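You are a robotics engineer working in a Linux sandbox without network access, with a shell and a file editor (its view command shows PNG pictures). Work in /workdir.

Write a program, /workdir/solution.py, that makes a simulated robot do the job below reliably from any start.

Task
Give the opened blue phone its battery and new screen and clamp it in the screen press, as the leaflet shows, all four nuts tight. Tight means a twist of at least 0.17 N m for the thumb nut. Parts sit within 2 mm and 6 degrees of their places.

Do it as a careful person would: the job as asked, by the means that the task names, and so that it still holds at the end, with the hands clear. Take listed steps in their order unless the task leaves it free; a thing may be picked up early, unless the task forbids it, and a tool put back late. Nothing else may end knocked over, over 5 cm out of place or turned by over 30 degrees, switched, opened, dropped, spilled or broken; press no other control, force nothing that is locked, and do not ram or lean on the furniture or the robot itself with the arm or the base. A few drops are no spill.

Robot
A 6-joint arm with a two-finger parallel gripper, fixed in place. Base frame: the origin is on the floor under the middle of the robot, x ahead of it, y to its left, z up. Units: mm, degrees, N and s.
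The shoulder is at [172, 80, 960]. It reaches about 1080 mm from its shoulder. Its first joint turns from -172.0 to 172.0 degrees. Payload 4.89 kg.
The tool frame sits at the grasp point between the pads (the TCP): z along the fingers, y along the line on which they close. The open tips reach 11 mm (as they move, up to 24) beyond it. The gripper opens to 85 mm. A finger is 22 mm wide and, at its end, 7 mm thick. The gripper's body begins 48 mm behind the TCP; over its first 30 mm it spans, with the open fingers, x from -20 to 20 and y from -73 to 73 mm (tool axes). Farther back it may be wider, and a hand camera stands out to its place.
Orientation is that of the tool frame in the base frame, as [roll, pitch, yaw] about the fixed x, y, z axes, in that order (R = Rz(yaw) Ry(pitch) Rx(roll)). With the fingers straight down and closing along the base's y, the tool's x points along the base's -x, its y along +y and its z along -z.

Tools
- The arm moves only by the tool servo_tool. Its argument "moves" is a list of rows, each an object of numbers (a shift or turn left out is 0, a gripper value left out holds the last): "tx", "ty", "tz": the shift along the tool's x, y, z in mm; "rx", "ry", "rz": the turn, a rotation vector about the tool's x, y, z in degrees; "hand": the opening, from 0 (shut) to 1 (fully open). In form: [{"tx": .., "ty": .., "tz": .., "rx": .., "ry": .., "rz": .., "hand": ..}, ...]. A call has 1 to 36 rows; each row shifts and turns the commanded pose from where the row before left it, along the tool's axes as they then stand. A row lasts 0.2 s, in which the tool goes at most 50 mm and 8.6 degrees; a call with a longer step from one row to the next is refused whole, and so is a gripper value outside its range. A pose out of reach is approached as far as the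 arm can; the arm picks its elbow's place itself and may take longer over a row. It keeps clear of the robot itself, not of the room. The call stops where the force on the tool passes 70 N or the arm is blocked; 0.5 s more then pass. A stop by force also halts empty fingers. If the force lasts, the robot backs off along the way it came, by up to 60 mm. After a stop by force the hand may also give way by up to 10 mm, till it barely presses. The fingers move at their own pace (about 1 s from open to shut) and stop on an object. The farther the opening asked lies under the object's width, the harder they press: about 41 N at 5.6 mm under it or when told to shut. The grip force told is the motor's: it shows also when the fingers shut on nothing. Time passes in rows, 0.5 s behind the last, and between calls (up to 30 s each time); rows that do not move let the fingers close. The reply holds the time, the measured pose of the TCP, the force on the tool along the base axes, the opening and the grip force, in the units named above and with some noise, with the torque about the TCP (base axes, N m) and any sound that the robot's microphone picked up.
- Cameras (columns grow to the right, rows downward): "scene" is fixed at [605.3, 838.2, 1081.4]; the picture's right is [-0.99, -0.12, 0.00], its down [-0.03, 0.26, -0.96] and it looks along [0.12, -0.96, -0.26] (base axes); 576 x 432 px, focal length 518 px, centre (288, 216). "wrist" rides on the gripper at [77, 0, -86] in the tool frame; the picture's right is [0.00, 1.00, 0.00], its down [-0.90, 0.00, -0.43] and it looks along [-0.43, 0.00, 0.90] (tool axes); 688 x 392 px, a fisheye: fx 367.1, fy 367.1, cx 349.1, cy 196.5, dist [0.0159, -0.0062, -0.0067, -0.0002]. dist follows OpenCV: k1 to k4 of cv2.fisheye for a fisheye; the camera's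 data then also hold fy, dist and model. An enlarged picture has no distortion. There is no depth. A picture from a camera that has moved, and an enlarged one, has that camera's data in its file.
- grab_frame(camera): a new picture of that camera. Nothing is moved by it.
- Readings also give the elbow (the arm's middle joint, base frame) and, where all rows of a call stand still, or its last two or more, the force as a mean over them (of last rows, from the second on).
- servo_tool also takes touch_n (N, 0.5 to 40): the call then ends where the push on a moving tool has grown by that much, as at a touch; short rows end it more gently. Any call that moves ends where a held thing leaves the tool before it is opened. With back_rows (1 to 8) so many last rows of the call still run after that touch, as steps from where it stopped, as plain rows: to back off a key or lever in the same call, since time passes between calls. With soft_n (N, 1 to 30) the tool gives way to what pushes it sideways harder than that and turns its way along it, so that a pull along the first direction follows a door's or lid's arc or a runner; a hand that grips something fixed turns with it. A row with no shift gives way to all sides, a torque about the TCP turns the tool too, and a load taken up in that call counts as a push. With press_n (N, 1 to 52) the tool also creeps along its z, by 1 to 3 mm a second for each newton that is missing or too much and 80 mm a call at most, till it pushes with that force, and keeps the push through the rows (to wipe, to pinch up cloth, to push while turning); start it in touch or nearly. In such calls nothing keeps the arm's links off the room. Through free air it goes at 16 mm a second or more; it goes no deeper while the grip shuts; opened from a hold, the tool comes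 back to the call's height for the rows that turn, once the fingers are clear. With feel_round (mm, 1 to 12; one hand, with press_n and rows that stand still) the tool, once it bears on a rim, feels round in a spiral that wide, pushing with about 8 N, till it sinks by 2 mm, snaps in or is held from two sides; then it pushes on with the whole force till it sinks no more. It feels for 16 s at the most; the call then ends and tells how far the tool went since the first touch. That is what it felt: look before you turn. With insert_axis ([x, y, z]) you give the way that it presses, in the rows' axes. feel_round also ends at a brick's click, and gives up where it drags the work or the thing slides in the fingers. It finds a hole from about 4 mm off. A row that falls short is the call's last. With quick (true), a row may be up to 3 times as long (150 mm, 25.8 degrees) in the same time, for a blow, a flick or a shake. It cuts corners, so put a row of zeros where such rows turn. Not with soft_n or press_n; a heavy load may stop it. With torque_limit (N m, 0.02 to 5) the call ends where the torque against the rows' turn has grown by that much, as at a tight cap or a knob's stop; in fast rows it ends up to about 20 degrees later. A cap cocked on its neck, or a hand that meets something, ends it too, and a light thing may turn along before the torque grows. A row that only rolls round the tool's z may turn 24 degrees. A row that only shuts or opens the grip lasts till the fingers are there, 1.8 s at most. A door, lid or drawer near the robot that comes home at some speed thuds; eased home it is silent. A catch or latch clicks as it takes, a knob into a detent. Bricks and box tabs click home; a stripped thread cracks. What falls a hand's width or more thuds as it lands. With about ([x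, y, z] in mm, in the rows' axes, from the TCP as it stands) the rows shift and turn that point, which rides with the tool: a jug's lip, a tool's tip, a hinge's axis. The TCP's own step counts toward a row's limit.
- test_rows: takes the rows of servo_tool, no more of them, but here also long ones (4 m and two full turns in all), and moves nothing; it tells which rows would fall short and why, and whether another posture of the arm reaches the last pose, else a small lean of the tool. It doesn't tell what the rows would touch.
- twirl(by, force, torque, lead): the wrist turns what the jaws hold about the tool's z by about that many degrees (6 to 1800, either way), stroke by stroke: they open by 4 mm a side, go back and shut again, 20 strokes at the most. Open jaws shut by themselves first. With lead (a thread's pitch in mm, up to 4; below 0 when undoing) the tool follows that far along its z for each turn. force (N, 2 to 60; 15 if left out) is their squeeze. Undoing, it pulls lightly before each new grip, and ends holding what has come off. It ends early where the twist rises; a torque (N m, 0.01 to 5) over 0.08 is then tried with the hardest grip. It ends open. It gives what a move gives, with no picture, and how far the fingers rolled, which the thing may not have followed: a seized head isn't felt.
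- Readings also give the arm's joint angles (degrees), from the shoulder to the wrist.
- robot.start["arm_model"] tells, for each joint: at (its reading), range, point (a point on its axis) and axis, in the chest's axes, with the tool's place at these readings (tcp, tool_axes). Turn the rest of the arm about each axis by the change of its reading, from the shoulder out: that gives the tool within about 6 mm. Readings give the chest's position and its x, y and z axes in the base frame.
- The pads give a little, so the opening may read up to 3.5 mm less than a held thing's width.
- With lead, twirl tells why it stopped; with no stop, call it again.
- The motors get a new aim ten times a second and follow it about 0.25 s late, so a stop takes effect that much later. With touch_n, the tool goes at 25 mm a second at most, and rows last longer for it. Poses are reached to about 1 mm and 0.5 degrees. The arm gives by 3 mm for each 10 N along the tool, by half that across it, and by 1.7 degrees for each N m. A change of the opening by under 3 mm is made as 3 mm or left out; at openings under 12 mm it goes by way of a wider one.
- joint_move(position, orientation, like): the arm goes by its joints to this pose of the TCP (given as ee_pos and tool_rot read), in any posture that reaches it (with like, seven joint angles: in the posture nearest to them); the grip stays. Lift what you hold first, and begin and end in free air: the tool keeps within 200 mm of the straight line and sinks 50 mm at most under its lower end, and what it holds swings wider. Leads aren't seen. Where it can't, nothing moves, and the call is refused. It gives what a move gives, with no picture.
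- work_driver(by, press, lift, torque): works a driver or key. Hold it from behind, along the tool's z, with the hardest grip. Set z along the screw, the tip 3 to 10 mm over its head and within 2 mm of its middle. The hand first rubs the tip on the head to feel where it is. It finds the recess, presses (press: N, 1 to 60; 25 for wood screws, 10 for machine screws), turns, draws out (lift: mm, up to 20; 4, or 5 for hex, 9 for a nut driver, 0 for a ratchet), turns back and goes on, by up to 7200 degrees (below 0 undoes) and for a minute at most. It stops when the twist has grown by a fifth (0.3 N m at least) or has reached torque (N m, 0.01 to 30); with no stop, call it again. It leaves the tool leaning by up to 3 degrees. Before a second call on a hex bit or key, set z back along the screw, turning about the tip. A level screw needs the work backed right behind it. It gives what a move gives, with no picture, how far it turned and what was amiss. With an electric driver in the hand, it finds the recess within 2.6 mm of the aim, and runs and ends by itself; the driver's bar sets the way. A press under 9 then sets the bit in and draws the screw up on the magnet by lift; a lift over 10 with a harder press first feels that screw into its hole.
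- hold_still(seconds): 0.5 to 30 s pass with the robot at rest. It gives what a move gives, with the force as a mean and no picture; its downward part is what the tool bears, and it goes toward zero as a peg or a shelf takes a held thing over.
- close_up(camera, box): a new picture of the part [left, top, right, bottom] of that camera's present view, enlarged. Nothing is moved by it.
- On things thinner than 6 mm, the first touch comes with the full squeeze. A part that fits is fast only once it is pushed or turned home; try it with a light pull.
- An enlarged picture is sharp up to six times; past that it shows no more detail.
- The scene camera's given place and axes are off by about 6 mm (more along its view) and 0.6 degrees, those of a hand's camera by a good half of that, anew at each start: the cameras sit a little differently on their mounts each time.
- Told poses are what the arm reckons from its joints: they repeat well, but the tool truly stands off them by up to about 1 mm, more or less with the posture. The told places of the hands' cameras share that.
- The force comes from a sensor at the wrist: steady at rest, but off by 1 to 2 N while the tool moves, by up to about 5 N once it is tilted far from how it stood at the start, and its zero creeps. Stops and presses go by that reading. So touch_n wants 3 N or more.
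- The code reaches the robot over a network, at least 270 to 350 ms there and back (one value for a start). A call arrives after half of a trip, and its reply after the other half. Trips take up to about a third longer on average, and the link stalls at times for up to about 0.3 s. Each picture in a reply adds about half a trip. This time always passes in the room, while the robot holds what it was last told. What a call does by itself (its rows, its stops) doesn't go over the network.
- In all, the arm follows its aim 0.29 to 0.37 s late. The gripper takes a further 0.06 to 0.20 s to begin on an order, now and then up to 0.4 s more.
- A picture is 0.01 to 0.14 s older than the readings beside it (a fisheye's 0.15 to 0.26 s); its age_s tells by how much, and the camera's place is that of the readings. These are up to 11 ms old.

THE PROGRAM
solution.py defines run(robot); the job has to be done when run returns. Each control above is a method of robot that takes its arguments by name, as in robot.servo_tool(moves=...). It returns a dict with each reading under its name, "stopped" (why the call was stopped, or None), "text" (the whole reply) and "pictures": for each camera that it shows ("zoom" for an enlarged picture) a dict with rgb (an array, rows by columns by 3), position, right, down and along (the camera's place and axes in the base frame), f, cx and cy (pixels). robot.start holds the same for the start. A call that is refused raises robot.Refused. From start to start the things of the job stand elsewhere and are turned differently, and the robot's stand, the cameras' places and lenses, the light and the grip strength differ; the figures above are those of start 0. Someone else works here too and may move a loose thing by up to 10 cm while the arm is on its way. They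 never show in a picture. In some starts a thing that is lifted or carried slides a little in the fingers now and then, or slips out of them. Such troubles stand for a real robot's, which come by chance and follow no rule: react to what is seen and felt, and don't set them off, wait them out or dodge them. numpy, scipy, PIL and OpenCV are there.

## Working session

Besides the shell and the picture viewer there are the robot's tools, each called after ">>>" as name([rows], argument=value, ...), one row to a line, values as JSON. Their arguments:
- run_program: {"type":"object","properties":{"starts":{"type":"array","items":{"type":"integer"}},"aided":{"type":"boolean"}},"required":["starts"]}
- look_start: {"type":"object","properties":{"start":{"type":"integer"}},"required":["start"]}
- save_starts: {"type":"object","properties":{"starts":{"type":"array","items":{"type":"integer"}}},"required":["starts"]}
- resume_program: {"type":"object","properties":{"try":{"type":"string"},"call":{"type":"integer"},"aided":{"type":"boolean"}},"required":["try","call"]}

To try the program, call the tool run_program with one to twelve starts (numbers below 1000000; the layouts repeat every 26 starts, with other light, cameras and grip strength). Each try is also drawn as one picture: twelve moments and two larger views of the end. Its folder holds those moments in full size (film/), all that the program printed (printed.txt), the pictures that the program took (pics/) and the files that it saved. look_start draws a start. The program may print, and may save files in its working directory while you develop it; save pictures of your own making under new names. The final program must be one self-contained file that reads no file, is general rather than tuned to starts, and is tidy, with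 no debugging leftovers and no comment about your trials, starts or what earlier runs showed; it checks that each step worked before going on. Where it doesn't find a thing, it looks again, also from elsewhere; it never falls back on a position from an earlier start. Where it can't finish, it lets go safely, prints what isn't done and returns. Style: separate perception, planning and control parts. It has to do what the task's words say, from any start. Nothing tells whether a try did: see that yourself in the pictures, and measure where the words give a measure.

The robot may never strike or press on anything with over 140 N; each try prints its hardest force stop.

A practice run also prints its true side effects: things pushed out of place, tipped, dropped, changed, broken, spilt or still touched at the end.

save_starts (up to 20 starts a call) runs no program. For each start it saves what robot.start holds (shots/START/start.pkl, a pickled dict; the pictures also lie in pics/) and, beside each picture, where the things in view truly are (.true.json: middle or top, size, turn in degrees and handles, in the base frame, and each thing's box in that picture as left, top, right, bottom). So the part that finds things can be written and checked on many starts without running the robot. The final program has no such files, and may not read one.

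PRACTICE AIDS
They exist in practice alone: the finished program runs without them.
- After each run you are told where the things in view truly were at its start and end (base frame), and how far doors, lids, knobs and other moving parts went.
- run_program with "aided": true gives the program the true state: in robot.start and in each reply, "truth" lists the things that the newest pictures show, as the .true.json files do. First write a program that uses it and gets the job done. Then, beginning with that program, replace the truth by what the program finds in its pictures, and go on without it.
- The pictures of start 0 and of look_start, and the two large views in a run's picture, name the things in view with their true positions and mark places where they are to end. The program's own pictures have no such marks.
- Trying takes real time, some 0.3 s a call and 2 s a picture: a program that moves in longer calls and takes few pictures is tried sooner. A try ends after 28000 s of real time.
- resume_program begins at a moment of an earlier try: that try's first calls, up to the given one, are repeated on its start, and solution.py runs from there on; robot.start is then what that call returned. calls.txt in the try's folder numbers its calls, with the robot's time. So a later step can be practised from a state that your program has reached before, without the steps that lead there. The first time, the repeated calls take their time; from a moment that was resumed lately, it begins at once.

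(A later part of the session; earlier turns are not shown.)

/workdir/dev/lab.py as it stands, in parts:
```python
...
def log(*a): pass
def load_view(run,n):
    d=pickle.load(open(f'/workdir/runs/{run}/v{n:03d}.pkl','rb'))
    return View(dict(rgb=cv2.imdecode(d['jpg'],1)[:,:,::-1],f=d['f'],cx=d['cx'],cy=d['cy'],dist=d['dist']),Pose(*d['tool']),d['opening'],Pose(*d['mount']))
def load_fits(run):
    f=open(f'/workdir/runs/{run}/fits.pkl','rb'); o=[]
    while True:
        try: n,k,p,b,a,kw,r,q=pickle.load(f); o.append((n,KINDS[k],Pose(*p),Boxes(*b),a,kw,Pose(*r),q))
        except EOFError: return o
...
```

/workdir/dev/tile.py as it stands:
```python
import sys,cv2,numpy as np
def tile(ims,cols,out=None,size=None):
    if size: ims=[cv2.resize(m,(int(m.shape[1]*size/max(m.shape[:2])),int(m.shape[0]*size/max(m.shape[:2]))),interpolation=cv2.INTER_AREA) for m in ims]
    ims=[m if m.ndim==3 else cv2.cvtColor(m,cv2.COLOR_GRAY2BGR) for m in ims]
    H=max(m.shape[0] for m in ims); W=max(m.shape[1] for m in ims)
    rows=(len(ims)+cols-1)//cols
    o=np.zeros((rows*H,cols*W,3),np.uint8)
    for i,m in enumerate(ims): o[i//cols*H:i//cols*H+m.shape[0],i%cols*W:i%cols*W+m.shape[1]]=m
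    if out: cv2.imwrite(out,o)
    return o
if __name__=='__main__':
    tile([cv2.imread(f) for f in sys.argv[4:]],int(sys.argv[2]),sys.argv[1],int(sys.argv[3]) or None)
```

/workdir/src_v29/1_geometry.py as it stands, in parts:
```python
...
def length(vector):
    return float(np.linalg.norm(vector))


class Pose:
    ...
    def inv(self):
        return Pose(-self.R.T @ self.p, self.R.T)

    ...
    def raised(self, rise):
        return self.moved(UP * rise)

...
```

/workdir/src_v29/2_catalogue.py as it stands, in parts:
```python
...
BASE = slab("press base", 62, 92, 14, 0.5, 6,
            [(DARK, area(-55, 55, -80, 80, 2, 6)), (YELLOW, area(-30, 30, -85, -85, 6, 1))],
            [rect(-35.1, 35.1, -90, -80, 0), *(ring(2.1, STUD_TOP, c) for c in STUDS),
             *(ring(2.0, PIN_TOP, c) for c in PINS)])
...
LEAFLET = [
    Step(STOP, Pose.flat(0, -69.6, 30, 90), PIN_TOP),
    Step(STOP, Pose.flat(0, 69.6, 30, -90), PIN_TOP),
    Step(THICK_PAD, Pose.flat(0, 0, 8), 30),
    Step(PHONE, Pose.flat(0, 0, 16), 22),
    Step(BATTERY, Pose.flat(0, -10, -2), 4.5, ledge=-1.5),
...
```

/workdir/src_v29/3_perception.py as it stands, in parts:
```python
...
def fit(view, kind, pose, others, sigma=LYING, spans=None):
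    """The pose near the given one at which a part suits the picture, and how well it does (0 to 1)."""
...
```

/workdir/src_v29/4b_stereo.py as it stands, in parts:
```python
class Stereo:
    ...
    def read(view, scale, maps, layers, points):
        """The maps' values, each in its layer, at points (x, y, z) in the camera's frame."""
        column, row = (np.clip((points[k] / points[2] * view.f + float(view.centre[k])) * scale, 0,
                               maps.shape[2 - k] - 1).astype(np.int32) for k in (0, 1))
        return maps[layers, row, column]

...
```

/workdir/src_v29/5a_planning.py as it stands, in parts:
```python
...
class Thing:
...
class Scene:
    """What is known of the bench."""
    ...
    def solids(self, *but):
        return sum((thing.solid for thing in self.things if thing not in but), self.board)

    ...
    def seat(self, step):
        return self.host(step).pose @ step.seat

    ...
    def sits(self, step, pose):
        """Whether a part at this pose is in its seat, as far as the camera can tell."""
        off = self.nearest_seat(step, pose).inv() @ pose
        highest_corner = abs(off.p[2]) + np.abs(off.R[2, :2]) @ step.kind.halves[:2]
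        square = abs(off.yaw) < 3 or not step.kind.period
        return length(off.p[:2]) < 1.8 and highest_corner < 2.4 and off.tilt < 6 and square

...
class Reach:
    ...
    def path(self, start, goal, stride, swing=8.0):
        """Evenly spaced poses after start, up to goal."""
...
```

```bash
cd /workdir && sed -n 1,140p src/3_perception.py; sed -n 1,175p src/5a_planning.py
```

```text
# ======================================================================================
# Perception
# ======================================================================================

DIRECTIONS = 12
VIEW_ERROR = 0.25       # mm; how far views from different sides disagree
LYING = np.array([3, 3, 1.5, 0, 0, 3.0])   # how free a part is that lies flat: shifts, then turns


def tint_of(log):
    return log @ np.float32([[1, 0, 1 / 3], [-1, -1, 1 / 3], [0, 1, 1 / 3]])


class View:
    """A picture of the wrist camera, with the hand's pose and opening when it was taken."""

    def __init__(self, picture, tool, opening, mount):
        self.rgb = np.ascontiguousarray(picture["rgb"])
        self.log = cv2.GaussianBlur(np.log(self.rgb.astype(np.float32) + 20), (0, 0), 0.8)
        self.f, self.dist = picture["f"], picture.get("dist")
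        self.centre = np.array([picture["cx"], picture["cy"]])
        self.tool, self.opening, self.mount = tool, opening, mount

    @property
    def camera(self):
        return self.tool @ self.mount

    def pixels(self, points):
        """Where points in the camera's own frame appear."""
        radius = np.hypot(points[..., 0], points[..., 1]) + 1e-9
        if self.dist is None:
            scale = 1 / np.maximum(points[..., 2], 1e-3)
        else:
            angle = np.arctan2(radius, points[..., 2])
            scale = angle * np.polyval([*self.dist[::-1], 1], angle * angle) / radius
        return self.centre + self.f * points[..., :2] * scale[..., None] - 0.5

    def project(self, points):
        return self.pixels(self.camera.inv()(points))

    def contains(self, uv):
        return ((uv > 2) & (uv < np.array(self.rgb.shape[1::-1]) - 3)).all(-1)

    def sample(self, uv, blur=0.0):
        uv = uv.astype(np.float32)
        log = cv2.GaussianBlur(self.log, (0, 0), blur) if blur > 1 else self.log
        return cv2.remap(log, uv[..., 0], uv[..., 1], cv2.INTER_LINEAR, borderMode=cv2.BORDER_REPLICATE)

    @cached_property
    def cast(self):
        """What the light and the camera add to every tint, judged by the mat."""
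        tints = tint_of(self.log[::4, ::4]).reshape(-1, 3)
        level = np.percentile(tints[:, 2], 85)
        on_mat = (np.abs(tints - [*MAT_TINT, level]) < [0.14, 0.13, 0.3]).all(1)
        return np.r_[np.median(tints[on_mat, :2], 0) - MAT_TINT if on_mat.mean() > 0.05 else (0, 0), level]

    def likeness(self, log, colour):
        """How well samples of this picture have the colour (0 to 1)."""
        tints = tint_of(log) - self.cast.astype(np.float32)
        low, high = np.array(colour, np.float32).T
        return np.exp(-(((tints - np.clip(tints, low, high)) / np.float32([0.07, 0.07, 0.15])) ** 2).sum(-1))

    def shows(self, points, others):
        """Which points are in the picture and hidden neither by the hand nor by the others."""
        screens = (hand_solid(self.opening).at(self.tool) + others).grown([0.7, 0.7, 0])
        return self.contains(self.project(points)) & ~screens.hide(points, self.camera.p)


def visible_edges(view, kind, pose, others):
    edges = kind.edges
    eye = pose.inv()(view.camera.p)
    rays = eye - edges[:, :3]
    wall_shown = (np.cross(edges[:, 3:6], UP) * rays).sum(1) / rays[:, 2]
    sliver = (edges[:, 7] == CREST) & (wall_shown > 0) & (wall_shown < 0.12)
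    behind = kind.solid.grown([-0.15, -0.15, -0.8]).hide(edges[:, :3], eye)
    return edges[~sliver & ~behind & view.shows(pose(edges[:, :3]), others)]


def in_picture(view, edges, pose):
    """The pixels, half-length vectors and normals of edges whose frame has this pose in the camera's."""
    uv = view.pixels(pose(edges[:, :3]))
    along = view.pixels(pose(edges[:, :3] + edges[:, 3:6] * edges[:, 6:7])) - uv
    return uv, along, along[:, ::-1] * [-1, 1] / np.linalg.norm(along, axis=1)[:, None]


def edge_maps(log):
    """For each direction of the normal, how clearly an edge runs through each pixel (0 to 1)."""
    gx, gy = (cv2.Sobel(log, cv2.CV_32F, *order, scale=0.25) for order in ((1, 0), (0, 1)))
    xx, xy, yy = (gx * gx).sum(2), (gx * gy).sum(2), (gy * gy).sum(2)
    angles = np.arange(DIRECTIONS) * np.pi / DIRECTIONS
    across = np.sqrt(np.abs([math.cos(a) ** 2 * xx + math.sin(2 * a) * xy + math.sin(a) ** 2 * yy for a in angles]))
    strength = np.maximum(across - 1.2 * np.roll(across, DIRECTIONS // 2, 0), 0)
    return strength / (strength + 0.1)


def direction_of(normals):
    return np.rint(np.arctan2(normals[..., 1], normals[..., 0]) * DIRECTIONS / np.pi).astype(int) % DIRECTIONS


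def sweep(view, edges, pose, spans, steps=8):
    """The pose on a grid within the spans (shifts, then turns) whose edges suit the picture best."""
    local = view.camera.inv() @ pose
    uv, _, normals = in_picture(view, edges, local)
    free = np.nonzero(spans)[0]
    flow = np.array([(view.pixels(local.nudged(np.eye(6)[k] * 0.1)(edges[:, :3])) - uv) * 10 for k in free])
    grid = np.array(list(itertools.product(np.linspace(-1, 1, 2 * steps + 1), repeat=len(free))))
    stride = max(np.linalg.norm(f, axis=1).mean() * spans[k] for f, k in zip(flow, free)) / steps
    scale = min(1.0, 1.2 / stride)
    maps = edge_maps(cv2.resize(view.log, None, fx=scale, fy=scale, interpolation=cv2.INTER_AREA))
    moved = uv + np.tensordot(grid * spans[free], flow, 1)
    at = np.clip(((moved + 0.5) * scale).astype(int), 0, np.array(maps.shape[:0:-1]) - 1)
    scores = maps[direction_of(normals), at[..., 1], at[..., 0]].mean(1) - 0.01 * (grid ** 2).sum(1)
    step = np.zeros(6)
    step[free] = grid[scores.argmax()] * spans[free]
    return pose.nudged(step)


def match_edges(view, edges, pose, reach_mm):
    """For each sample the best picture edge within reach: its pixel, normal, clearness and px per mm."""
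    uv, along, normals = in_picture(view, edges, pose)
    per_mm = view.f / np.linalg.norm(pose(edges[:, :3]), axis=1)
    reach = np.maximum(reach_mm * per_mm, 2.0)
    offsets = np.arange(-int(reach.max()) - 3, int(reach.max()) + 4)
    across = uv[:, None] + offsets[:, None] * normals[:, None]
    profile = np.mean([view.sample(across + k * along[:, None]) for k in (-1, -0.5, 0, 0.5, 1)], 0)
    slope = np.linalg.norm(profile[:, 2:] - profile[:, :-2], axis=2)
    before, here, after, offsets = slope[:, :-2], slope[:, 1:-1], slope[:, 2:], offsets[2:-2]
    merit = (here >= before) * (here > after) * here / (here + 0.15) * np.exp(-1.4 * (offsets / reach[:, None]) ** 2)
    best = np.arange(len(uv)), merit.argmax(1)
    bend = np.minimum((before - 2 * here + after)[best], -1e-6)
    offset = offsets[best[1]] + np.clip(0.5 * (before - after)[best] / bend, -0.5, 0.5)
    clearness = (merit[best] > 0) * here[best] ** 2 / (here[best] ** 2 + 0.06 ** 2)
    return uv + offset[:, None] * normals, normals, clearness, per_mm


def register(sightings, place, sigma, reaches):
    """Fit numbers x, with prior spread sigma, so that the model edges fall on the pictures' edges.

    A sighting is a view with edges; place(x) gives each one's pose in its camera's frame.

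# ======================================================================================
# Planning
# ======================================================================================

APPROACH = 28.0     # how far the hand comes in along its fingers to a part that lies awkwardly


@dataclass(eq=False)
class Thing:
    kind: Kind
    pose: Pose
    fitted: bool = False    # it has been put into the press
    score: float = 1.0      # how sure its sighting was
    steady: bool = False    # it stands as it was laid out or set down

    @property
    def middle(self):
        return self.pose(self.kind.centre)

    @property
    def solid(self):
        return self.kind.solid.at(self.pose)


class Scene:
    """What is known of the bench."""

    def __init__(self, base):
        self.base = Thing(BASE, base, True)
        self.mat = base.p[2] - BASE.height
        self.things = [self.base]
        self.outline = None     # round the part of the mat on which things were laid out
        self.board = NOTHING
        self.taken = NOTHING    # room on the mat that is not free, though no part is known to stand there
        self.tried = []         # hand poses at which an awkward part was reached for

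    def lay_out(self, loose):
        """Note where things stand at first."""
        self.things += loose
        self.outline = cv2.convexHull(np.float32(self.solids().corners()[:, :2]))
        for screen, battery in itertools.product(self.loose(SCREEN), self.loose(BATTERY)):
            along = screen.pose.p - battery.pose.p
            self.board = BOARD.at(Pose.flat(*screen.pose.p[:2], self.mat, math.degrees(math.atan2(*along[1::-1]))))

    def restock(self, loose):
        """Replace what was known of the loose things."""
        for thing in loose:
            thing.steady = any(old.steady and length(old.pose.p - thing.pose.p) < 4 for old in self.loose(thing.kind))
        self.things = self.fitted + loose

    def inside(self, point):
        """How far a point lies inside the work area; negative outside."""
        return cv2.pointPolygonTest(self.outline, (float(point[0]), float(point[1])), True)

    def airspace(self, reach):
        """The outline round the work area and the robot."""
        return cv2.convexHull(np.vstack([self.outline, np.float32([[reach.origin[:2]]])]))

    @property
    def fitted(self):
        return [thing for thing in self.things if thing.fitted]

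    def wanted(self):
        """How many parts of each kind have yet to go in."""
        return Counter(step.kind for step in LEAFLET) - Counter(thing.kind for thing in self.fitted)

    def on_press(self, thing):
        return bool((np.abs(self.base.pose.inv()(thing.pose.p)[:2]) < [62, 92]).all())

    def solids(self, *but):
        return sum((thing.solid for thing in self.things if thing not in but), self.board)

    @property
    def fixed(self):
        return sum((thing.solid for thing in self.fitted), self.board)

    def loose(self, kind):
        return [thing for thing in self.things if thing.kind is kind and not thing.fitted]

    def move_base(self, pose):
        """The base has been seen anew; what sits on it goes along."""
        shift = pose @ self.base.pose.inv()
        for thing in self.things:
            if thing.fitted:
                thing.pose = pose if thing is self.base else shift @ thing.pose

    def host(self, step):
        return next(t for t in self.things if t.fitted and t.kind is (BASE if step.ledge is None else PHONE))

    def seat(self, step):
        return self.host(step).pose @ step.seat

    def nearest_seat(self, step, pose):
        """The seat, turned the way that is most like the pose."""
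        return min(alike(step.kind, self.seat(step)), key=lambda seat: abs(wrap(seat.yaw - pose.yaw)))

    def sits(self, step, pose):
        """Whether a part at this pose is in its seat, as far as the camera can tell."""
        off = self.nearest_seat(step, pose).inv() @ pose
        highest_corner = abs(off.p[2]) + np.abs(off.R[2, :2]) @ step.kind.halves[:2]
        square = abs(off.yaw) < 3 or not step.kind.period
        return length(off.p[:2]) < 1.8 and highest_corner < 2.4 and off.tilt < 6 and square

    def top(self, *but):
        return self.solids(*but).corners()[:, 2].max()

    @property
    def floor(self):
        return Boxes.of((-3000, 3000, -3000, 3000, self.mat - 200, self.mat - 4))


class Reach:
    """The arm's kinematics in closed form: which poses it can take."""

    ROLL_LIMIT = 172.5

    def __init__(self, start):
        model = start["arm_model"]
        points, axes = np.array(model["point"]) + start["chest position"], np.array(model["axis"])
        tcp = np.array(model["tcp"]) + start["chest position"]
        self.origin = points[0]
        self.span = sum(length(np.cross(points[b] - points[a], axes[1])) for a, b in ((1, 3), (3, 4)))
        self.hand = float((tcp - points[5]) @ axes[6])
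        centre = tcp - self.hand * axes[6]
        self.side = float((centre - self.origin) @ axes[1])
        self.wrist = float((points[5] - centre) @ axes[5])

    def joints(self, pose):
        """The first joint's angle, and the middles of the two wrist housings, the hand's first."""
        centre = pose.p - self.hand * pose.R[:, 2]
        radius, azimuth = self.polar(centre)
        swing = azimuth - math.degrees(math.asin(min(1, self.side / radius)))
        wrist_axis = np.cross(heading(swing + 90), pose.R[:, 2])
        return swing, centre, centre + self.wrist * wrist_axis / length(wrist_axis)

    def solve(self, pose):
        """The first joint's angle, the arm's length to spare, and the last joint's angle."""
        swing, centre, forearm = self.joints(pose)
        spare = self.span - length(np.cross(forearm - self.origin, heading(swing + 90)))
        x, y, _ = (forearm - centre) / self.wrist @ pose.R
        return swing, spare, math.degrees(math.atan2(-y, x))

    def allows(self, pose, spare=4.0):
        _, left, roll = self.solve(pose)
        return left >= spare and abs(roll) <= self.ROLL_LIMIT

    def polar(self, point):
        x, y = point[:2] - self.origin[:2]
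        return math.hypot(x, y), math.degrees(math.atan2(y, x))

    def point(self, radius, azimuth, z):
        return self.origin * [1, 1, 0] + radius * heading(azimuth) + z * UP

    def within(self, pose, spare=3.0):
        """The pose, drawn towards the robot as far as it has to be."""
        inward = -heading(self.polar(pose.p)[1])
        for _ in range(5):
            pose = pose.moved(inward * max(0.0, spare - self.solve(pose)[1]))
        return pose

    def unwound(self, pose):
        """Spin and lean, the spin counted so that the last joint does not pass its stop."""
        swing, _, roll = self.solve(pose)
        spin, lean = spin_and_lean(pose)
        return swing - roll + wrap(spin - swing + roll), lean

    def path(self, start, goal, stride, swing=8.0):
        """Evenly spaced poses after start, up to goal."""
        (spin0, lean0), (spin1, lean1) = self.unwound(start), self.unwound(goal)
        turning = abs(spin1 - spin0) + length(lean1 - lean0)
        n = max(1, math.ceil(max(length(goal.p - start.p) / stride, turning / swing)))
        return [self.within(hand_pose(start.p + (goal.p - start.p) * t, spin0 + (spin1 - spin0) * t,
                                      lean0 + (lean1 - lean0) * t), 1.0) for t in np.arange(1, n + 1) / n]
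```

```bash
cd /workdir && grep WATCH runs/036_start91/log.txt | sed 's/.*\] \[\(7[0-9][0-9].*\)$/\1/' | tr '\n' ' '; cat dev/lab.py; cat /tmp/c.py; cat dev/mkpress.py
```

```text
772.0, 772.0] 774.0, 781.0] 773.0, 781.0] 772.0, 781.0] 772.0, 780.0] 774.0, 780.0] 777.0, 779.0] 777.0, 779.0] 777.0, 780.0] 776.0, 779.0] 774.0, 780.0] 773.0, 779.0] 774.0, 779.0] 774.0, 779.0] 774.0, 779.0] 774.0, 779.0] 774.0, 779.0] 773.0, 779.0] 773.0, 780.0] import sys,json,pickle,time,os,glob; os.chdir('/tmp'); _out=sys.stdout; sys.path.insert(0,'/workdir/dev')
exec(compile(''.join(open(f).read() for f in sorted(glob.glob('/workdir/src/[0-9]*.py'))),'all','exec'))
exec(open('/workdir/dev/aided.py').read().split('def aided_stock')[0])
from tile import tile
np.set_printoptions(suppress=True, precision=2, linewidth=200)
Pose.__repr__ = lambda s: f"<{s.p[0]:.2f} {s.p[1]:.2f} {s.p[2]:.2f} r {turn_of(s.R)[0]:.1f} {turn_of(s.R)[1]:.1f} yaw {s.yaw:.2f}>"
def log(*a): pass
def load_view(run,n):
    d=pickle.load(open(f'/workdir/runs/{run}/v{n:03d}.pkl','rb'))
    return View(dict(rgb=cv2.imdecode(d['jpg'],1)[:,:,::-1],f=d['f'],cx=d['cx'],cy=d['cy'],dist=d['dist']),Pose(*d['tool']),d['opening'],Pose(*d['mount']))
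def load_fits(run):
    f=open(f'/workdir/runs/{run}/fits.pkl','rb'); o=[]
    while True:
        try: n,k,p,b,a,kw,r,q=pickle.load(f); o.append((n,KINDS[k],Pose(*p),Boxes(*b),a,kw,Pose(*r),q))
        except EOFError: return o
def load_survey(f):
    d=pickle.load(open(f,'rb')); v=View(d['pic'],Pose(*d['tool']),d['opening'],Pose(*d['mount'])); v.truth=d['truth']; v.base=Pose(*d['base']) if 'base' in d else None; return v
def draw(view,items,scale=1):
    c=cv2.resize(view.rgb[:,:,::-1].copy(),None,fx=scale,fy=scale)
    for kind,p,col in items:
        for u in view.project(p(visible_edges(view,kind,p,NOTHING)[:,:3])): cv2.circle(c,tuple(np.rint(((u+.5)*scale-.5)*16).astype(int)),12,col,-1,cv2.LINE_AA,4)
    return c
def load_drop(f):
    d=pickle.load(open(f,'rb')); d['name']=f.split('start')[-1].replace('/drop',':')[:-4]
    d['views']=[View(dict(rgb=cv2.imdecode(v['jpg'],1)[:,:,::-1],f=v['f'],cx=v['cx'],cy=v['cy'],dist=v['dist']),Pose(*v['tool']),v['opening'],Pose(*v['mount'])) for v in d['views']]
    d['k']=KINDS[d['kind']]; d['things']=[Thing(KINDS[n],Pose(p,R),f) for n,p,R,f in d['things']]
    seen=[]
    for t in d['truth']:
        if t['name']==d['kind'] and not any(t['centre']==u['centre'] for u in seen): seen.append(t)
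    d['true']=sorted(seen,key=lambda t:length(np.array(t['centre'][:2])-d['spot'][:2]))
    return d
DROPS=sorted(glob.glob('/workdir/runs/025_start*/drop*.pkl'))
def crop(view,point,half,items=(),size=260):
    u=view.project(np.array([point],float))[0]; s=view.f/length(view.camera.p-point)*half; k=size/(2*s)
    c=cv2.warpAffine(view.rgb[:,:,::-1].copy(),np.array([[k,0,size/2-k*u[0]],[0,k,size/2-k*u[1]]]),(size,size),flags=cv2.INTER_CUBIC)
    for kind,p,col in items:
        for w in view.project(p(visible_edges(view,kind,p,NOTHING)[:,:3])): cv2.circle(c,tuple(np.rint(((w-u)*k+size/2)*16).astype(int)),12,col,-1,cv2.LINE_AA,4)
    return c
def load_scene(run, d):
    if not isinstance(d, dict): d=pickle.load(open(f'/workdir/runs/{run}/{d}.pkl','rb'))
    things=[Thing(KINDS[n],Pose(p,R),f,s,st) for n,p,R,f,s,st,_ in d['things']]
    sc=Scene(things[0].pose); sc.things=things; sc.base=things[0]; sc.outline=d['outline']; sc.board=Boxes(*d['board']); sc.taken=Boxes(*d['taken']); sc.tried=[Pose(*p) for p in d['tried']]
    th=next((t for t,x in zip(things,d['things']) if x[-1]),None)
    return sc,Reach(pickle.load(open(f'/workdir/runs/{run}/start.pkl','rb'))),th
src=open("/workdir/dev/mkpress.py").read().split("b0=true_pose(T)")[0]
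import sys; sys.argv=['','034_start91','91']; exec(src)
far=view(f'/workdir/runs/{run}/pics/002_wrist.json')
s,b0=max([s for z in BENCH_HEIGHTS for s in sightings_of(far, BASE, z, 1, NOTHING, (5, 5, 15, 0, 0, 3))],key=lambda s:s[0]); print(s,b0)
b,m=rough_mount(views,b0); print('rough',b,m)
base,mount,q=calibrate(views+[far],fingers,b,m,5.0); print(base,mount,q); rise=756-base.p[2]
base,mount,q=calibrate(views+[far],fingers,base.raised(rise),mount.moved(-UP*rise),0); print(base,mount,q)
for i in range(3):
    base,mount,q=calibrate(views+[far],fingers,base,mount,0); print(base,mount,q)
fingers.mount=mount
c=fingers.rgb[:,:,::-1].copy()
for u in fingers.project(fingers.tool(finger_edges(45)[:,:3])): cv2.circle(c,tuple(np.rint(u*16).astype(int)),14,(0,255,0),-1,cv2.LINE_AA,4)
cv2.imwrite('/tmp/a.png',cv2.resize(c,None,fx=1.6,fy=1.6))
for v in views+[far]: v.mount=mount; print(fit(v,BASE,base,NOTHING,(5,5,1,0,0,3),(5,5,0,0,0,4)))
print()
sc=Scene(base)
for step in LEAFLET: sc.things.append(Thing(step.kind, sc.seat(step), True))
for n in (523,525,555,589,631,687,733,774,813,857,887):
    v=view(f'/workdir/runs/{run}/pics/{n}_zoom.json'); v.mount=mount
    p,q=fit(v,BASE,sc.base.pose,sc.solids(sc.base),(3,3,.2,0,0,1),(5,5,0,0,0,2)); sc.move_base(p)
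    o=[]
    for k in (0,1,7,8,9):
        t=sc.things[1+k]; pp,qq=fit(v,t.kind,t.pose,sc.solids(t),(2,2,2,1,1,2),(2,2,2,0,0,0)); o.append(f'{t.kind.name[-4:]} {(t.pose.inv()@pp)} {qq:.2f}')
    print(n,p,round(q,2),*o,sep='\n    ')
# usage: mkpress.py RUN START -> dev/press.py (get_ready with every part in its seat; mount from the run's pictures)
import base64
exec(open('/workdir/dev/lab.py').read())
run,start=sys.argv[1:3]
st=pickle.load(open(f'/workdir/shots/{start}/start.pkl','rb'))
pose0=Pose(st['ee_pos'],Rotation.from_euler('xyz',st['tool_rot'],degrees=True).as_matrix()); lens=st['pictures']['wrist']
told=pose0.inv()@Pose(lens['position'],Eye.axes(lens))
def view(f,opening=85):
    j=json.load(open(f)); j['rgb']=cv2.imread(f[:-5]+'.png')[:,:,::-1]
    if 'dist' in j: j['dist']=np.array(j['dist'])
    return View(j,Pose(j['position'],Eye.axes(j))@told.inv(),opening,told)
Z=sorted(glob.glob(f'/workdir/runs/{run}/pics/*_zoom.json'))
views=[view(f) for f in Z[:4]]; fingers=view(Z[4],45)
T=[t for c in('scene','wrist') for t in json.load(open(f'/workdir/shots/{start}/pics/000_{c}.true.json'))['things'] if t['name']=='press base'][0]
b0=true_pose(T); far=view(sorted(glob.glob(f'/workdir/runs/{run}/pics/*_wrist.json'))[1]); b1=max([s for z in BENCH_HEIGHTS for s in sightings_of(far, BASE, z, 1, NOTHING, (5, 5, 15, 0, 0, 3))],key=lambda s:s[0])[1]
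base,mount,q=calibrate(views+[far],fingers,*rough_mount(views,b1),5.0); rise=b0.p[2]-base.p[2]
base,mount,q=calibrate(views+[far],fingers,base.raised(rise),mount.moved(-UP*rise),0); print(b0,base,mount,q)
st['pictures']={'wrist':dict(lens,rgb=lens['rgb'].shape)}
open('/workdir/dev/press.py','w').write(f'''
import base64
_START = pickle.loads(base64.b64decode({base64.b64encode(pickle.dumps(st))!r}))
_START['pictures']['wrist']['rgb'] = np.zeros(_START['pictures']['wrist']['rgb'], np.uint8)
_Spy.start = _START
def _ready(self):
    self.arm.note(self.arm.robot._r.start); self.arm.aim = self.arm.pose
    sc = Scene(Pose({base.p.tolist()}, {base.R.tolist()})); self.lookout.scene = sc; self.lookout.eye.mount = Pose({mount.p.tolist()}, {mount.R.tolist()})
    sc.outline = cv2.convexHull(np.float32(sc.base.solid.grown(200).corners()[:, :2])); self.last_seen = sc.base.pose.p
    for step in LEAFLET:
        t = Thing(step.kind, sc.seat(step), True); sc.things.append(t); self.done[step] = t
Job.get_ready = _ready
''')
for v in views: v.mount=mount
cv2.imwrite('/tmp/a.png',np.hstack([cv2.resize(draw(v,[(BASE,base,(0,255,0))]),(450,450)) for v in views]))
for v in views: print(v.tool, fit(v,BASE,base,NOTHING,(5,5,1,0,0,3),(5,5,0,0,0,4)))
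```

```bash
cd /workdir && sed -n 140,203p src/3_perception.py; cat > /tmp/s.py <<'E'
exec(open('/workdir/dev/lab.py').read())
import re
def check(run,n,basepose,tag=''):
    v=load_view(run,n); sc=Scene(basepose)
    for step in LEAFLET: sc.things.append(Thing(step.kind, sc.seat(step), True))
    o=[]
    for k in (0,1):
        t=sc.things[1+k]; pp,qq=fit(v,t.kind,t.pose.raised(5),sc.solids(t),(.6,.6,4,1.5,1.5,1),(0,0,7,0,0,0)); d=t.pose.inv()@pp
        o.append(f'{d.p} t{d.tilt:.1f} q{qq:.2f}')
    for k in (7,8,9,10,11,12,13):
        t=sc.things[1+k]; pp,qq=fit(v,t.kind,t.pose,sc.solids(t),(1,1,1.5,1,1,1)); d=t.pose.inv()@pp
        o.append(f'{length(d.p[:2]):.1f}/{d.p[2]:.1f}/{qq/t.kind.clarity:.2f}{"" if sc.sits(LEAFLET[k],pp) else "!!"}')
    print(run,n,*o,tag)
for run in sorted(os.listdir('/workdir/runs')):
    f=f'/workdir/runs/{run}/log.txt'
    if run[:3] in('024','028','036') and os.path.exists(f) and '] turned' in open(f).read():
        F=[x for x in load_fits(run) if x[1] is BASE]
        if run[:3]=='036':
            for x in F: check(run,x[0],x[6])
        else:
            for x in F[-2:]: check(run,x[0],x[6])
E
python /tmp/s.py
```

```text
    A sighting is a view with edges; place(x) gives each one's pose in its camera's frame.
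    Returns x and the share of the edges that were found in place.
    """
    free, x = np.nonzero(sigma)[0], np.zeros(len(sigma))
    for reach in reaches:
        matches = [match_edges(view, edges, pose, reach) for (view, edges), pose in zip(sightings, place(x))]
        clearness, per_mm = (np.concatenate([m[k] for m in matches]) for k in (2, 3))

        def misses(values):
            return np.concatenate([((view.pixels(pose(edges[:, :3])) - m[0]) * m[1]).sum(1)
                                   for (view, edges), pose, m in zip(sightings, place(values), matches)])

        first = miss = misses(x)
        jacobian = np.stack([(misses(x + np.eye(len(x))[k] * 0.01) - first) * 100 for k in free], 1)
        for _ in range(8):
            outlying = (miss / np.maximum(0.5 * reach * per_mm, 1.0)) ** 2
            weight = clearness / (1 + outlying) ** 2 / (1 + (0.6 * per_mm) ** 2)
            step = -np.linalg.solve(jacobian.T @ (jacobian * weight[:, None]) + np.diag(sigma[free] ** -2.0),
                                    jacobian.T @ (weight * first) + x[free] / sigma[free] ** 2)
            miss = first + jacobian @ step
        x[free] += step
    return x, float((clearness * np.exp(-0.5 * (miss / np.maximum(0.35 * per_mm, 0.8)) ** 2)).mean())


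def fit(view, kind, pose, others, sigma=LYING, spans=None):
    """The pose near the given one at which a part suits the picture, and how well it does (0 to 1)."""
    sigma = np.array(sigma, float) * [1, 1, 1, 1, 1, kind.period > 0]
    edges = visible_edges(view, kind, pose, others)
    if spans is not None and len(edges) >= 12:
        pose = sweep(view, edges, pose, np.array(spans, float) * (sigma > 0))
        edges = visible_edges(view, kind, pose, others)
    if len(edges) < 12:
        return pose, 0.0
    local = view.camera.inv() @ pose
    x, quality = register([(view, edges)], lambda x: [local.nudged(x)], sigma, (1.5, 1.0, 0.6, 0.6))
    return pose.nudged(x), quality


def rough_mount(views, base):
    """A first idea of the camera's mount and the base's pose: the shifts that reconcile views from several sides."""
    places = []
    for view in views:
        pose = base
        for span in (16, 4):
            pose, _ = fit(view, BASE, pose, NOTHING, (5, 5, 5, 0, 0, 2), (span, span, span, 0, 0, 0))
        places.append(pose.p - base.p)
    system = np.vstack([np.c_[np.eye(3), -view.tool.R] for view in views] + [np.c_[np.zeros((3, 3)), np.eye(3) / 6]])
    x = np.linalg.lstsq(system, np.r_[np.ravel(places), 0, 0, 0], rcond=None)[0]
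    return base.moved(x[:3]), views[0].mount.moved(x[3:])


def calibrate(base_views, finger_view, base, mount, height_sigma):
    """Fit the camera's mount and the pose of the base together."""
    for view in base_views:
        view.mount = mount
    seen = [(view, visible_edges(view, BASE, base, NOTHING)) for view in base_views]

    def place(x):
        to_camera = mount.nudged(x[6:]).inv()
        return [to_camera @ view.tool.inv() @ base.nudged(x) for view in base_views] + [to_camera]

    x, quality = register(seen + [(finger_view, finger_edges(finger_view.opening))], place,
                          np.array([5, 5, height_sigma, 0, 0, 3, 4, 4, 6, 0.5, 0.5, 0.5]), (2, 2, 1.5, 1, 0.6, 0.6))
    return base.nudged(x), mount.nudged(x[6:]), quality
024_start32 120 [-0.09 -0.2   0.93] t0.3 q0.78 [ 0.23 -0.07 -0.43] t0.3 q0.90 0.7/0.8/1.08 0.7/-0.1/1.08 0.5/-0.2/1.06 0.2/0.6/1.01 0.1/0.4/0.93 0.1/0.3/1.03 0.1/0.4/0.99 
024_start32 121 [-0.02 -0.18  0.99] t0.4 q0.77 [ 0.26 -0.09 -0.41] t0.4 q0.90 0.8/0.7/1.07 0.8/-0.1/1.08 0.4/-0.2/1.05 0.2/0.7/1.03 0.1/0.3/0.92 0.1/0.4/1.05 0.1/0.4/0.97 
024_start33 122 [-0.16 -0.18 -1.14] t0.2 q0.88 [-0.08  0.29  0.05] t0.7 q0.92 0.7/0.0/1.04 0.6/-0.1/1.07 0.5/-0.3/1.09 0.1/0.3/0.97 0.0/0.2/1.06 0.1/0.3/1.01 0.0/0.3/1.06 
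024_start33 123 [-0.19 -0.2  -1.23] t0.3 q0.88 [-0.08  0.28  0.2 ] t0.7 q0.92 0.6/0.2/1.04 0.5/0.0/1.06 0.5/-0.2/1.09 0.0/0.5/0.96 0.1/0.3/1.03 0.1/0.4/0.99 0.0/0.5/1.03 
024_start34 105 [-0.21 -0.2  -0.37] t0.1 q0.93 [-0.13  0.38  0.07] t0.7 q0.95 0.5/0.3/1.08 0.4/0.8/1.06 0.8/0.1/1.08 0.1/0.4/0.98 0.0/0.3/1.06 0.1/0.4/1.01 0.1/0.4/1.05 
024_start34 106 [-0.34 -0.19 -0.26] t0.1 q0.92 [-0.04  0.39  0.2 ] t0.7 q0.95 0.4/0.5/1.08 0.3/0.9/1.07 0.6/0.2/1.08 0.1/0.4/0.97 0.1/0.4/1.06 0.1/0.4/0.98 0.2/0.5/1.06 
024_start37 104 [-0.34 -0.16 -0.04] t0.1 q0.82 [-0.12  0.24  0.15] t0.8 q0.93 0.1/0.5/1.08 0.3/0.2/1.07 0.5/-0.1/1.09 0.2/0.4/0.92 0.1/0.6/1.05 0.2/0.4/1.00 0.1/0.4/1.07 
024_start37 105 [-0.41 -0.14 -0.25] t0.0 q0.79 [-0.11  0.24  0.09] t0.8 q0.92 0.1/0.5/1.08 0.3/0.0/1.07 0.5/-0.2/1.09 0.1/0.4/0.98 0.0/0.8/1.04 0.2/0.4/0.98 0.1/0.4/1.06 
024_start40 102 [-0.44  0.11 -0.07] t0.1 q0.65 [-0.13 -0.02  0.13] t0.7 q0.94 0.4/0.5/1.09 0.5/0.5/1.07 0.9/0.1/1.07 0.2/0.4/0.95 0.1/0.6/1.04 0.2/0.5/0.97 0.1/0.4/1.04 
024_start40 103 [-0.42  0.1   0.01] t0.1 q0.66 [-0.12 -0.03  0.25] t0.8 q0.94 0.4/0.6/1.09 0.5/0.5/1.06 0.9/0.1/1.09 0.2/0.5/0.93 0.1/0.6/1.02 0.3/0.5/0.95 0.2/0.4/1.05 
024_start43 89 [-0.06 -0.24  0.09] t0.7 q0.90 [-0.01  0.04  0.2 ] t0.2 q0.93 0.7/0.5/1.07 0.5/-0.1/1.08 0.4/-0.1/1.07 0.1/0.3/1.03 0.2/0.4/0.95 0.1/0.5/1.03 0.2/0.5/1.01 
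024_start43 90 [-0.04 -0.23  0.15] t0.7 q0.90 [0.02 0.06 0.21] t0.3 q0.92 0.7/0.6/1.07 0.5/-0.1/1.08 0.4/-0.1/1.07 0.1/0.4/1.03 0.3/0.3/0.96 0.2/0.4/1.03 0.2/0.4/1.00 
024_start47 127 [-0.04 -0.23 -0.09] t0.1 q0.76 [-0.05  0.18  0.08] t0.5 q0.81 0.6/0.9/1.08 0.7/0.1/1.02 0.8/-0.3/1.04 0.3/0.1/0.85 0.1/0.6/0.97 0.2/0.2/0.95 0.1/0.1/0.97 
024_start47 128 [ 0.02 -0.23 -0.01] t0.1 q0.78 [-0.05  0.15  0.15] t0.6 q0.83 0.5/0.9/1.08 0.7/0.2/1.02 0.8/-0.2/1.05 0.2/0.2/0.85 0.1/0.7/0.99 0.2/0.2/0.88 0.1/0.2/0.98 
024_start48 131 [ 0.1  -0.04 -0.23] t0.3 q0.90 [-0.01 -0.07  0.1 ] t0.6 q0.81 0.5/0.8/1.08 0.5/-0.5/1.04 0.7/-0.3/1.06 0.2/0.2/0.84 0.1/0.2/0.95 0.2/0.2/0.98 0.2/0.2/1.01 
024_start48 132 [ 0.11 -0.04 -0.19] t0.3 q0.90 [-0.11 -0.11  0.06] t0.6 q0.83 0.4/0.9/1.07 0.3/-0.4/1.03 0.8/-0.2/1.06 0.3/0.3/0.84 0.1/0.3/0.99 0.3/0.3/0.97 0.2/0.2/1.02 
028_start52 88 [-0.57  0.17 -0.15] t0.1 q0.65 [-0.07  0.05  0.19] t0.6 q0.91 0.2/0.4/1.09 0.3/0.4/1.08 0.4/0.0/1.08 0.1/0.4/0.92 0.1/0.2/1.05 0.1/0.5/1.01 0.1/0.4/1.05 
028_start52 89 [ 0.55  0.32 -0.79] t0.3 q0.90 [-0.07  0.01  0.11] t0.6 q0.91 0.2/0.4/1.08 0.1/0.4/1.07 0.4/0.0/1.08 0.1/0.3/0.91 0.1/0.3/1.05 0.1/0.4/0.98 0.0/0.4/1.04 
028_start53 93 [-0.13  0.03 -0.5 ] t0.1 q0.85 [-0.06  0.07 -0.03] t0.5 q0.85 0.4/0.8/1.06 0.2/-0.5/1.03 0.2/-0.6/1.05 0.2/0.2/0.87 0.2/0.9/0.98 0.1/0.4/0.90 0.2/0.1/1.00 
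028_start53 94 [ 0.23  0.08 -0.71] t0.2 q0.86 [-0.01  0.16 -0.01] t0.6 q0.85 0.4/0.8/1.06 0.1/-0.5/1.03 0.2/-0.6/1.05 0.2/0.2/0.90 0.2/0.8/0.95 0.1/0.4/0.88 0.2/0.1/0.97 
028_start54 104 [-0.08  0.12  0.63] t0.0 q0.82 [-0.08 -0.13  0.17] t0.7 q0.90 0.6/0.6/1.07 0.2/-0.1/1.06 0.4/-0.3/1.09 0.1/0.3/0.92 0.1/0.4/1.04 0.1/0.4/0.97 0.1/0.4/1.06 
028_start54 105 [-0.09  0.16  0.57] t0.1 q0.83 [-0.08 -0.12  0.16] t0.7 q0.89 0.7/0.6/1.07 0.4/-0.1/1.06 0.4/-0.3/1.08 0.2/0.3/0.92 0.1/0.4/1.04 0.1/0.4/0.98 0.1/0.3/1.05 
028_start55 104 [ 0.06 -0.18 -0.16] t0.4 q0.89 [-0.05  0.43  0.03] t0.6 q0.90 0.7/0.4/1.07 0.4/-0.0/1.06 0.1/-0.2/1.08 0.3/0.3/0.91 0.2/0.6/1.05 0.1/0.4/1.01 0.2/0.3/1.06 
028_start55 105 [-0.24 -0.23  0.31] t0.2 q0.84 [-0.05  0.42  0.04] t0.7 q0.91 0.6/0.4/1.07 0.4/-0.0/1.06 0.1/-0.2/1.09 0.3/0.3/0.88 0.2/0.6/1.03 0.2/0.4/1.01 0.2/0.3/1.07 
028_start56 120 [ 0.07 -0.08 -0.08] t0.4 q0.83 [-0.43 -0.11  0.08] t0.3 q0.90 0.2/1.1/1.07 0.2/-0.4/1.07 0.7/-0.6/1.03 0.7/0.1/0.99 0.5/0.2/0.83 0.8/0.5/1.00 0.3/0.2/0.92 
028_start56 121 [ 0.05 -0.08 -0.07] t0.4 q0.83 [-0.42 -0.1   0.06] t0.3 q0.90 0.4/1.2/1.08 0.2/-0.4/1.07 0.6/-0.6/1.03 0.7/0.2/0.98 0.5/0.2/0.82 0.8/0.6/0.98 0.3/0.2/0.89 
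028_start57 93 [-0.03 -0.2   0.25] t0.1 q0.75 [-0.05  0.09  0.05] t0.7 q0.95 0.4/0.2/1.08 0.1/0.4/1.07 0.8/-0.1/1.08 0.2/0.4/0.95 0.2/0.5/1.06 0.2/0.2/1.00 0.2/0.3/1.06 
028_start57 94 [ 0.08 -0.13  0.09] t0.2 q0.80 [-0.08  0.07  0.04] t0.7 q0.95 0.3/0.2/1.08 0.1/0.4/1.07 0.8/-0.1/1.08 0.2/0.3/0.95 0.2/0.5/1.05 0.2/0.3/0.99 0.2/0.4/1.06 
028_start58 134 [-0.14 -0.1   0.18] t0.8 q0.92 [-0.08  0.21 -0.21] t0.2 q0.91 0.2/0.7/1.09 0.7/0.2/1.08 0.2/0.5/1.07 0.1/0.6/1.03 0.1/0.5/0.95 0.1/0.4/1.01 0.2/0.4/0.98 
028_start58 135 [-0.11 -0.07  0.13] t0.8 q0.92 [-0.09  0.2  -0.33] t0.3 q0.90 0.1/0.6/1.09 0.7/0.1/1.08 0.3/0.3/1.06 0.1/0.6/1.02 0.1/0.4/0.91 0.1/0.4/1.01 0.1/0.4/0.96 
028_start59 146 [-0.21 -0.33  0.63] t0.1 q0.77 [-0.01  0.12  0.17] t0.7 q0.84 0.8/0.6/1.07 0.6/-0.3/1.06 0.5/-0.2/1.08 0.1/0.4/0.89 0.1/0.3/1.04 0.1/0.3/1.00 0.1/0.4/1.02 
028_start59 147 [ 0.19 -0.19 -0.66] t0.2 q0.88 [-0.04  0.04  0.06] t0.6 q0.84 0.8/0.5/1.07 0.5/-0.4/1.05 0.8/-0.1/1.08 0.2/0.3/0.91 0.1/0.2/1.04 0.1/0.2/0.96 0.1/0.3/1.02 
028_start60 138 [ 0.23 -0.03 -1.03] t0.2 q0.87 [-0.08  0.2   0.06] t0.7 q0.91 0.1/0.5/1.08 0.8/0.5/1.05 0.6/-0.1/1.08 0.2/0.3/0.96 0.1/0.4/1.04 0.2/0.3/0.90 0.1/0.5/1.04 
028_start60 139 [-0.4  -0.11  0.6 ] t0.1 q0.69 [-0.09  0.19  0.19] t0.7 q0.91 0.1/0.6/1.08 0.6/0.6/1.06 0.6/-0.1/1.08 0.1/0.4/0.95 0.1/0.5/1.01 0.2/0.4/0.87 0.1/0.6/1.04 
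028_start61 96 [-0.13  0.05  0.2 ] t0.4 q0.90 [-0.24  0.2   0.33] t0.4 q0.91 0.8/0.8/0.97 1.1/-0.3/0.83 0.5/-0.3/1.06 0.1/0.3/0.99 0.3/0.7/1.00 0.3/0.8/0.79 0.1/0.4/0.94 
028_start61 97 [-0.19  0.02  0.13] t0.5 q0.90 [-0.25  0.22  0.33] t0.5 q0.92 0.8/0.8/0.96 1.0/-0.3/0.83 0.5/-0.3/1.06 0.1/0.3/1.00 0.3/0.6/1.02 0.2/0.7/0.86 0.1/0.4/0.93 
028_start62 105 [ 0.    0.04 -0.6 ] t0.2 q0.91 [-0.1   0.33  0.15] t0.7 q0.94 0.2/0.4/1.08 0.3/0.1/1.07 0.1/-0.1/1.08 0.1/0.3/0.94 0.1/0.6/1.06 0.1/0.3/0.99 0.1/0.3/1.03 
028_start62 106 [-0.01  0.06 -0.63] t0.2 q0.90 [-0.11  0.3   0.23] t0.8 q0.94 0.2/0.4/1.08 0.3/0.2/1.07 0.1/-0.1/1.09 0.1/0.4/0.94 0.1/0.8/1.07 0.1/0.4/0.97 0.0/0.3/1.03 
028_start63 124 [-0.18 -0.37 -0.71] t0.2 q0.90 [-0.09  0.14  0.02] t0.7 q0.92 0.9/0.3/1.06 0.3/-0.1/1.07 0.2/-0.3/1.09 0.1/0.3/0.95 0.2/0.7/1.03 0.1/0.3/0.97 0.1/0.4/1.02 
028_start63 125 [-0.16 -0.35 -0.41] t0.2 q0.90 [-0.09  0.12  0.05] t0.7 q0.91 0.8/0.3/1.05 0.3/-0.2/1.06 0.2/-0.3/1.08 0.2/0.3/0.93 0.1/0.6/1.04 0.2/0.2/0.94 0.1/0.3/1.02 
036_start91 1 [-0.1   0.21  1.03] t0.5 q0.75 [-0.33  0.41  0.36] t0.3 q0.85 0.5/0.4/1.06 0.3/-0.2/1.08 0.4/-0.2/1.06 0.1/0.2/1.05 0.1/0.3/0.87 0.3/0.8/0.98 0.2/0.3/0.94 
036_start91 2 [-0.06  0.08  1.62] t0.8 q0.73 [-0.27  0.65  1.06] t0.3 q0.83 0.5/0.6/1.05 0.4/-0.2/1.08 0.4/-0.1/1.06 0.2/0.3/1.05 0.1/0.4/0.87 0.3/0.8/0.98 0.2/0.4/0.96 
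036_start91 3 [-0.05  0.32  3.66] t0.8 q0.66 [-0.81  0.55 10.06] t0.2 q0.81 0.2/0.5/1.06 0.6/-0.2/1.08 0.4/-0.2/1.06 0.1/0.3/1.02 0.1/0.4/0.88 0.2/0.7/1.01 0.2/0.5/0.94 
036_start91 4 [-0.1   0.42  3.12] t0.7 q0.67 [-0.69  0.61 10.05] t0.2 q0.81 0.1/0.4/1.05 0.7/-0.3/1.08 0.4/-0.3/1.07 0.1/0.2/1.01 0.0/0.4/0.90 0.3/0.7/1.04 0.2/0.4/0.97 
036_start91 5 [-0.05  0.51  2.37] t0.5 q0.66 [0.4  0.36 8.11] t0.3 q0.43 0.3/0.5/1.06 0.7/-0.2/1.08 0.4/-0.3/1.06 0.2/0.3/1.04 0.0/0.3/0.88 0.3/0.6/1.03 0.2/0.5/0.98 
036_start91 6 [-0.06  0.48  1.69] t0.4 q0.73 [-0.02  0.24  8.71] t0.1 q0.32 0.5/0.4/1.06 0.5/-0.2/1.08 0.5/-0.2/1.07 0.2/0.3/1.03 0.1/0.4/0.91 0.3/0.7/0.99 0.2/0.5/0.95 
036_start91 7 [-0.11  0.71  3.93] t0.6 q0.63 [-1.02  0.2   9.43] t0.3 q0.80 0.5/0.5/1.06 0.6/-0.1/1.07 0.4/-0.2/1.06 0.2/0.3/1.03 0.1/0.4/0.90 0.2/0.6/1.04 0.2/0.4/0.95 
036_start91 8 [-0.11  0.67  4.07] t0.6 q0.63 [-1.02  0.16  9.23] t0.3 q0.81 0.5/0.5/1.06 0.7/-0.2/1.07 0.5/-0.2/1.06 0.1/0.3/1.02 0.1/0.3/0.90 0.2/0.6/1.03 0.2/0.4/0.96 
036_start91 9 [0.01 0.63 7.61] t0.2 q0.53 [-0.04 -0.02  8.19] t0.0 q0.34 0.7/0.5/1.06 0.6/-0.1/1.08 0.5/-0.2/1.06 0.2/0.3/1.05 0.1/0.3/0.89 0.2/0.7/1.02 0.2/0.5/0.97 
036_start91 10 [0.11 0.39 8.23] t0.4 q0.52 [ 0.41 -0.02  7.7 ] t0.2 q0.33 0.7/0.4/1.06 0.7/-0.2/1.08 0.4/-0.2/1.06 0.1/0.3/1.05 0.1/0.4/0.90 0.2/0.6/1.02 0.2/0.6/0.96 
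036_start91 11 [0.04 0.32 8.17] t1.0 q0.55 [0.18 0.07 8.42] t0.1 q0.35 0.4/0.5/1.06 0.6/-0.2/1.07 0.5/-0.3/1.07 0.2/0.2/1.06 0.1/0.4/0.90 0.4/0.9/1.01 0.2/0.5/0.94 
036_start91 12 [0.07 0.55 5.86] t0.8 q0.44 [0.   0.03 9.75] t0.2 q0.29 0.7/0.7/1.07 0.5/-0.2/1.07 0.6/-0.3/1.06 0.4/0.2/1.03 0.1/0.2/0.90 0.5/0.9/0.98 0.3/0.4/0.97 
036_start91 13 [0.12 0.53 5.97] t0.6 q0.49 [ 0.03 -0.2   8.06] t0.1 q0.34 0.8/0.6/1.07 0.8/-0.2/1.08 0.4/-0.2/1.06 0.1/0.3/1.04 0.1/0.4/0.91 0.2/0.7/1.00 0.3/0.4/0.94 
036_start91 14 [-0.2   0.46  4.66] t1.1 q0.68 [-0.7  -0.23  9.01] t0.3 q0.43 0.6/0.7/1.07 0.2/-0.2/1.06 0.6/-0.3/1.06 0.5/0.3/1.06 0.2/0.3/0.92 0.6/0.9/1.00 0.3/0.4/0.95 
036_start91 15 [-0.09  0.35  3.12] t0.4 q0.61 [-0.01  0.03  8.28] t0.1 q0.36 0.5/0.5/1.06 0.7/-0.2/1.08 0.4/-0.3/1.06 0.0/0.3/1.06 0.1/0.4/0.92 0.2/0.9/1.00 0.2/0.5/0.96 
036_start91 16 [-0.1   0.33  4.14] t0.4 q0.45 [-0.17  0.02  7.84] t0.0 q0.32 0.7/0.4/1.04 0.7/-0.2/1.07 0.4/-0.2/1.07 0.1/0.3/1.03 0.0/0.4/0.91 0.2/0.6/1.01 0.2/0.5/0.98 
036_start91 17 [-0.07  0.32  3.91] t0.3 q0.60 [ 0.21 -0.02  8.16] t0.1 q0.31 0.5/0.7/1.07 0.3/-0.2/1.07 0.7/-0.2/1.06 0.5/0.3/1.03 0.2/0.3/0.91 0.5/0.6/1.00 0.3/0.4/0.94 
036_start91 18 [-0.1   0.34  4.29] t0.5 q0.48 [-0.18  0.04  8.25] t0.0 q0.34 0.6/0.6/1.05 0.6/-0.2/1.07 0.5/-0.1/1.07 0.1/0.3/1.04 0.1/0.4/0.90 0.3/0.7/1.00 0.2/0.5/0.93 
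036_start91 19 [-0.06  0.31  4.25] t0.4 q0.48 [0.03 0.04 7.93] t0.0 q0.34 0.5/0.5/1.07 0.7/-0.2/1.07 0.4/-0.2/1.06 0.1/0.2/1.03 0.0/0.3/0.90 0.2/0.6/0.99 0.2/0.4/0.93 
036_start91 20 [-0.07  0.37  4.46] t0.6 q0.46 [-0.04 -0.    8.26] t0.0 q0.33 0.7/0.6/1.06 0.7/-0.2/1.08 0.4/-0.1/1.06 0.1/0.4/1.03 0.0/0.4/0.88 0.2/0.9/0.99 0.2/0.5/0.98 
036_start91 21 [-0.11  0.39  3.96] t0.5 q0.48 [-0.21  0.11  9.97] t0.2 q0.31 0.6/0.8/1.07 0.3/-0.1/1.07 0.7/-0.3/1.06 0.5/0.4/1.04 0.1/0.2/0.89 0.5/0.7/1.00 0.3/0.5/0.96 
036_start91 22 [-0.11  0.46  3.81] t0.5 q0.49 [ 0.22 -0.04  8.5 ] t0.0 q0.30 0.6/0.7/1.07 0.2/-0.2/1.08 0.6/-0.3/1.06 0.5/0.3/1.03 0.2/0.3/0.89 0.6/0.8/0.96 0.2/0.4/0.94 
036_start91 23 [-0.08  0.45  3.86] t0.5 q0.60 [-0.19  0.06  9.63] t0.3 q0.32 0.6/0.7/1.07 0.2/-0.2/1.07 0.6/-0.3/1.06 0.5/0.4/1.03 0.1/0.3/0.88 0.5/0.8/0.97 0.2/0.4/0.93 
036_start91 24 [-0.08  0.44  3.58] t0.5 q0.61 [-0.14 -0.06  8.35] t0.1 q0.32 0.6/0.6/1.07 0.2/-0.3/1.07 0.7/-0.3/1.06 0.5/0.3/1.03 0.2/0.3/0.91 0.5/0.6/0.98 0.3/0.3/0.97 
```

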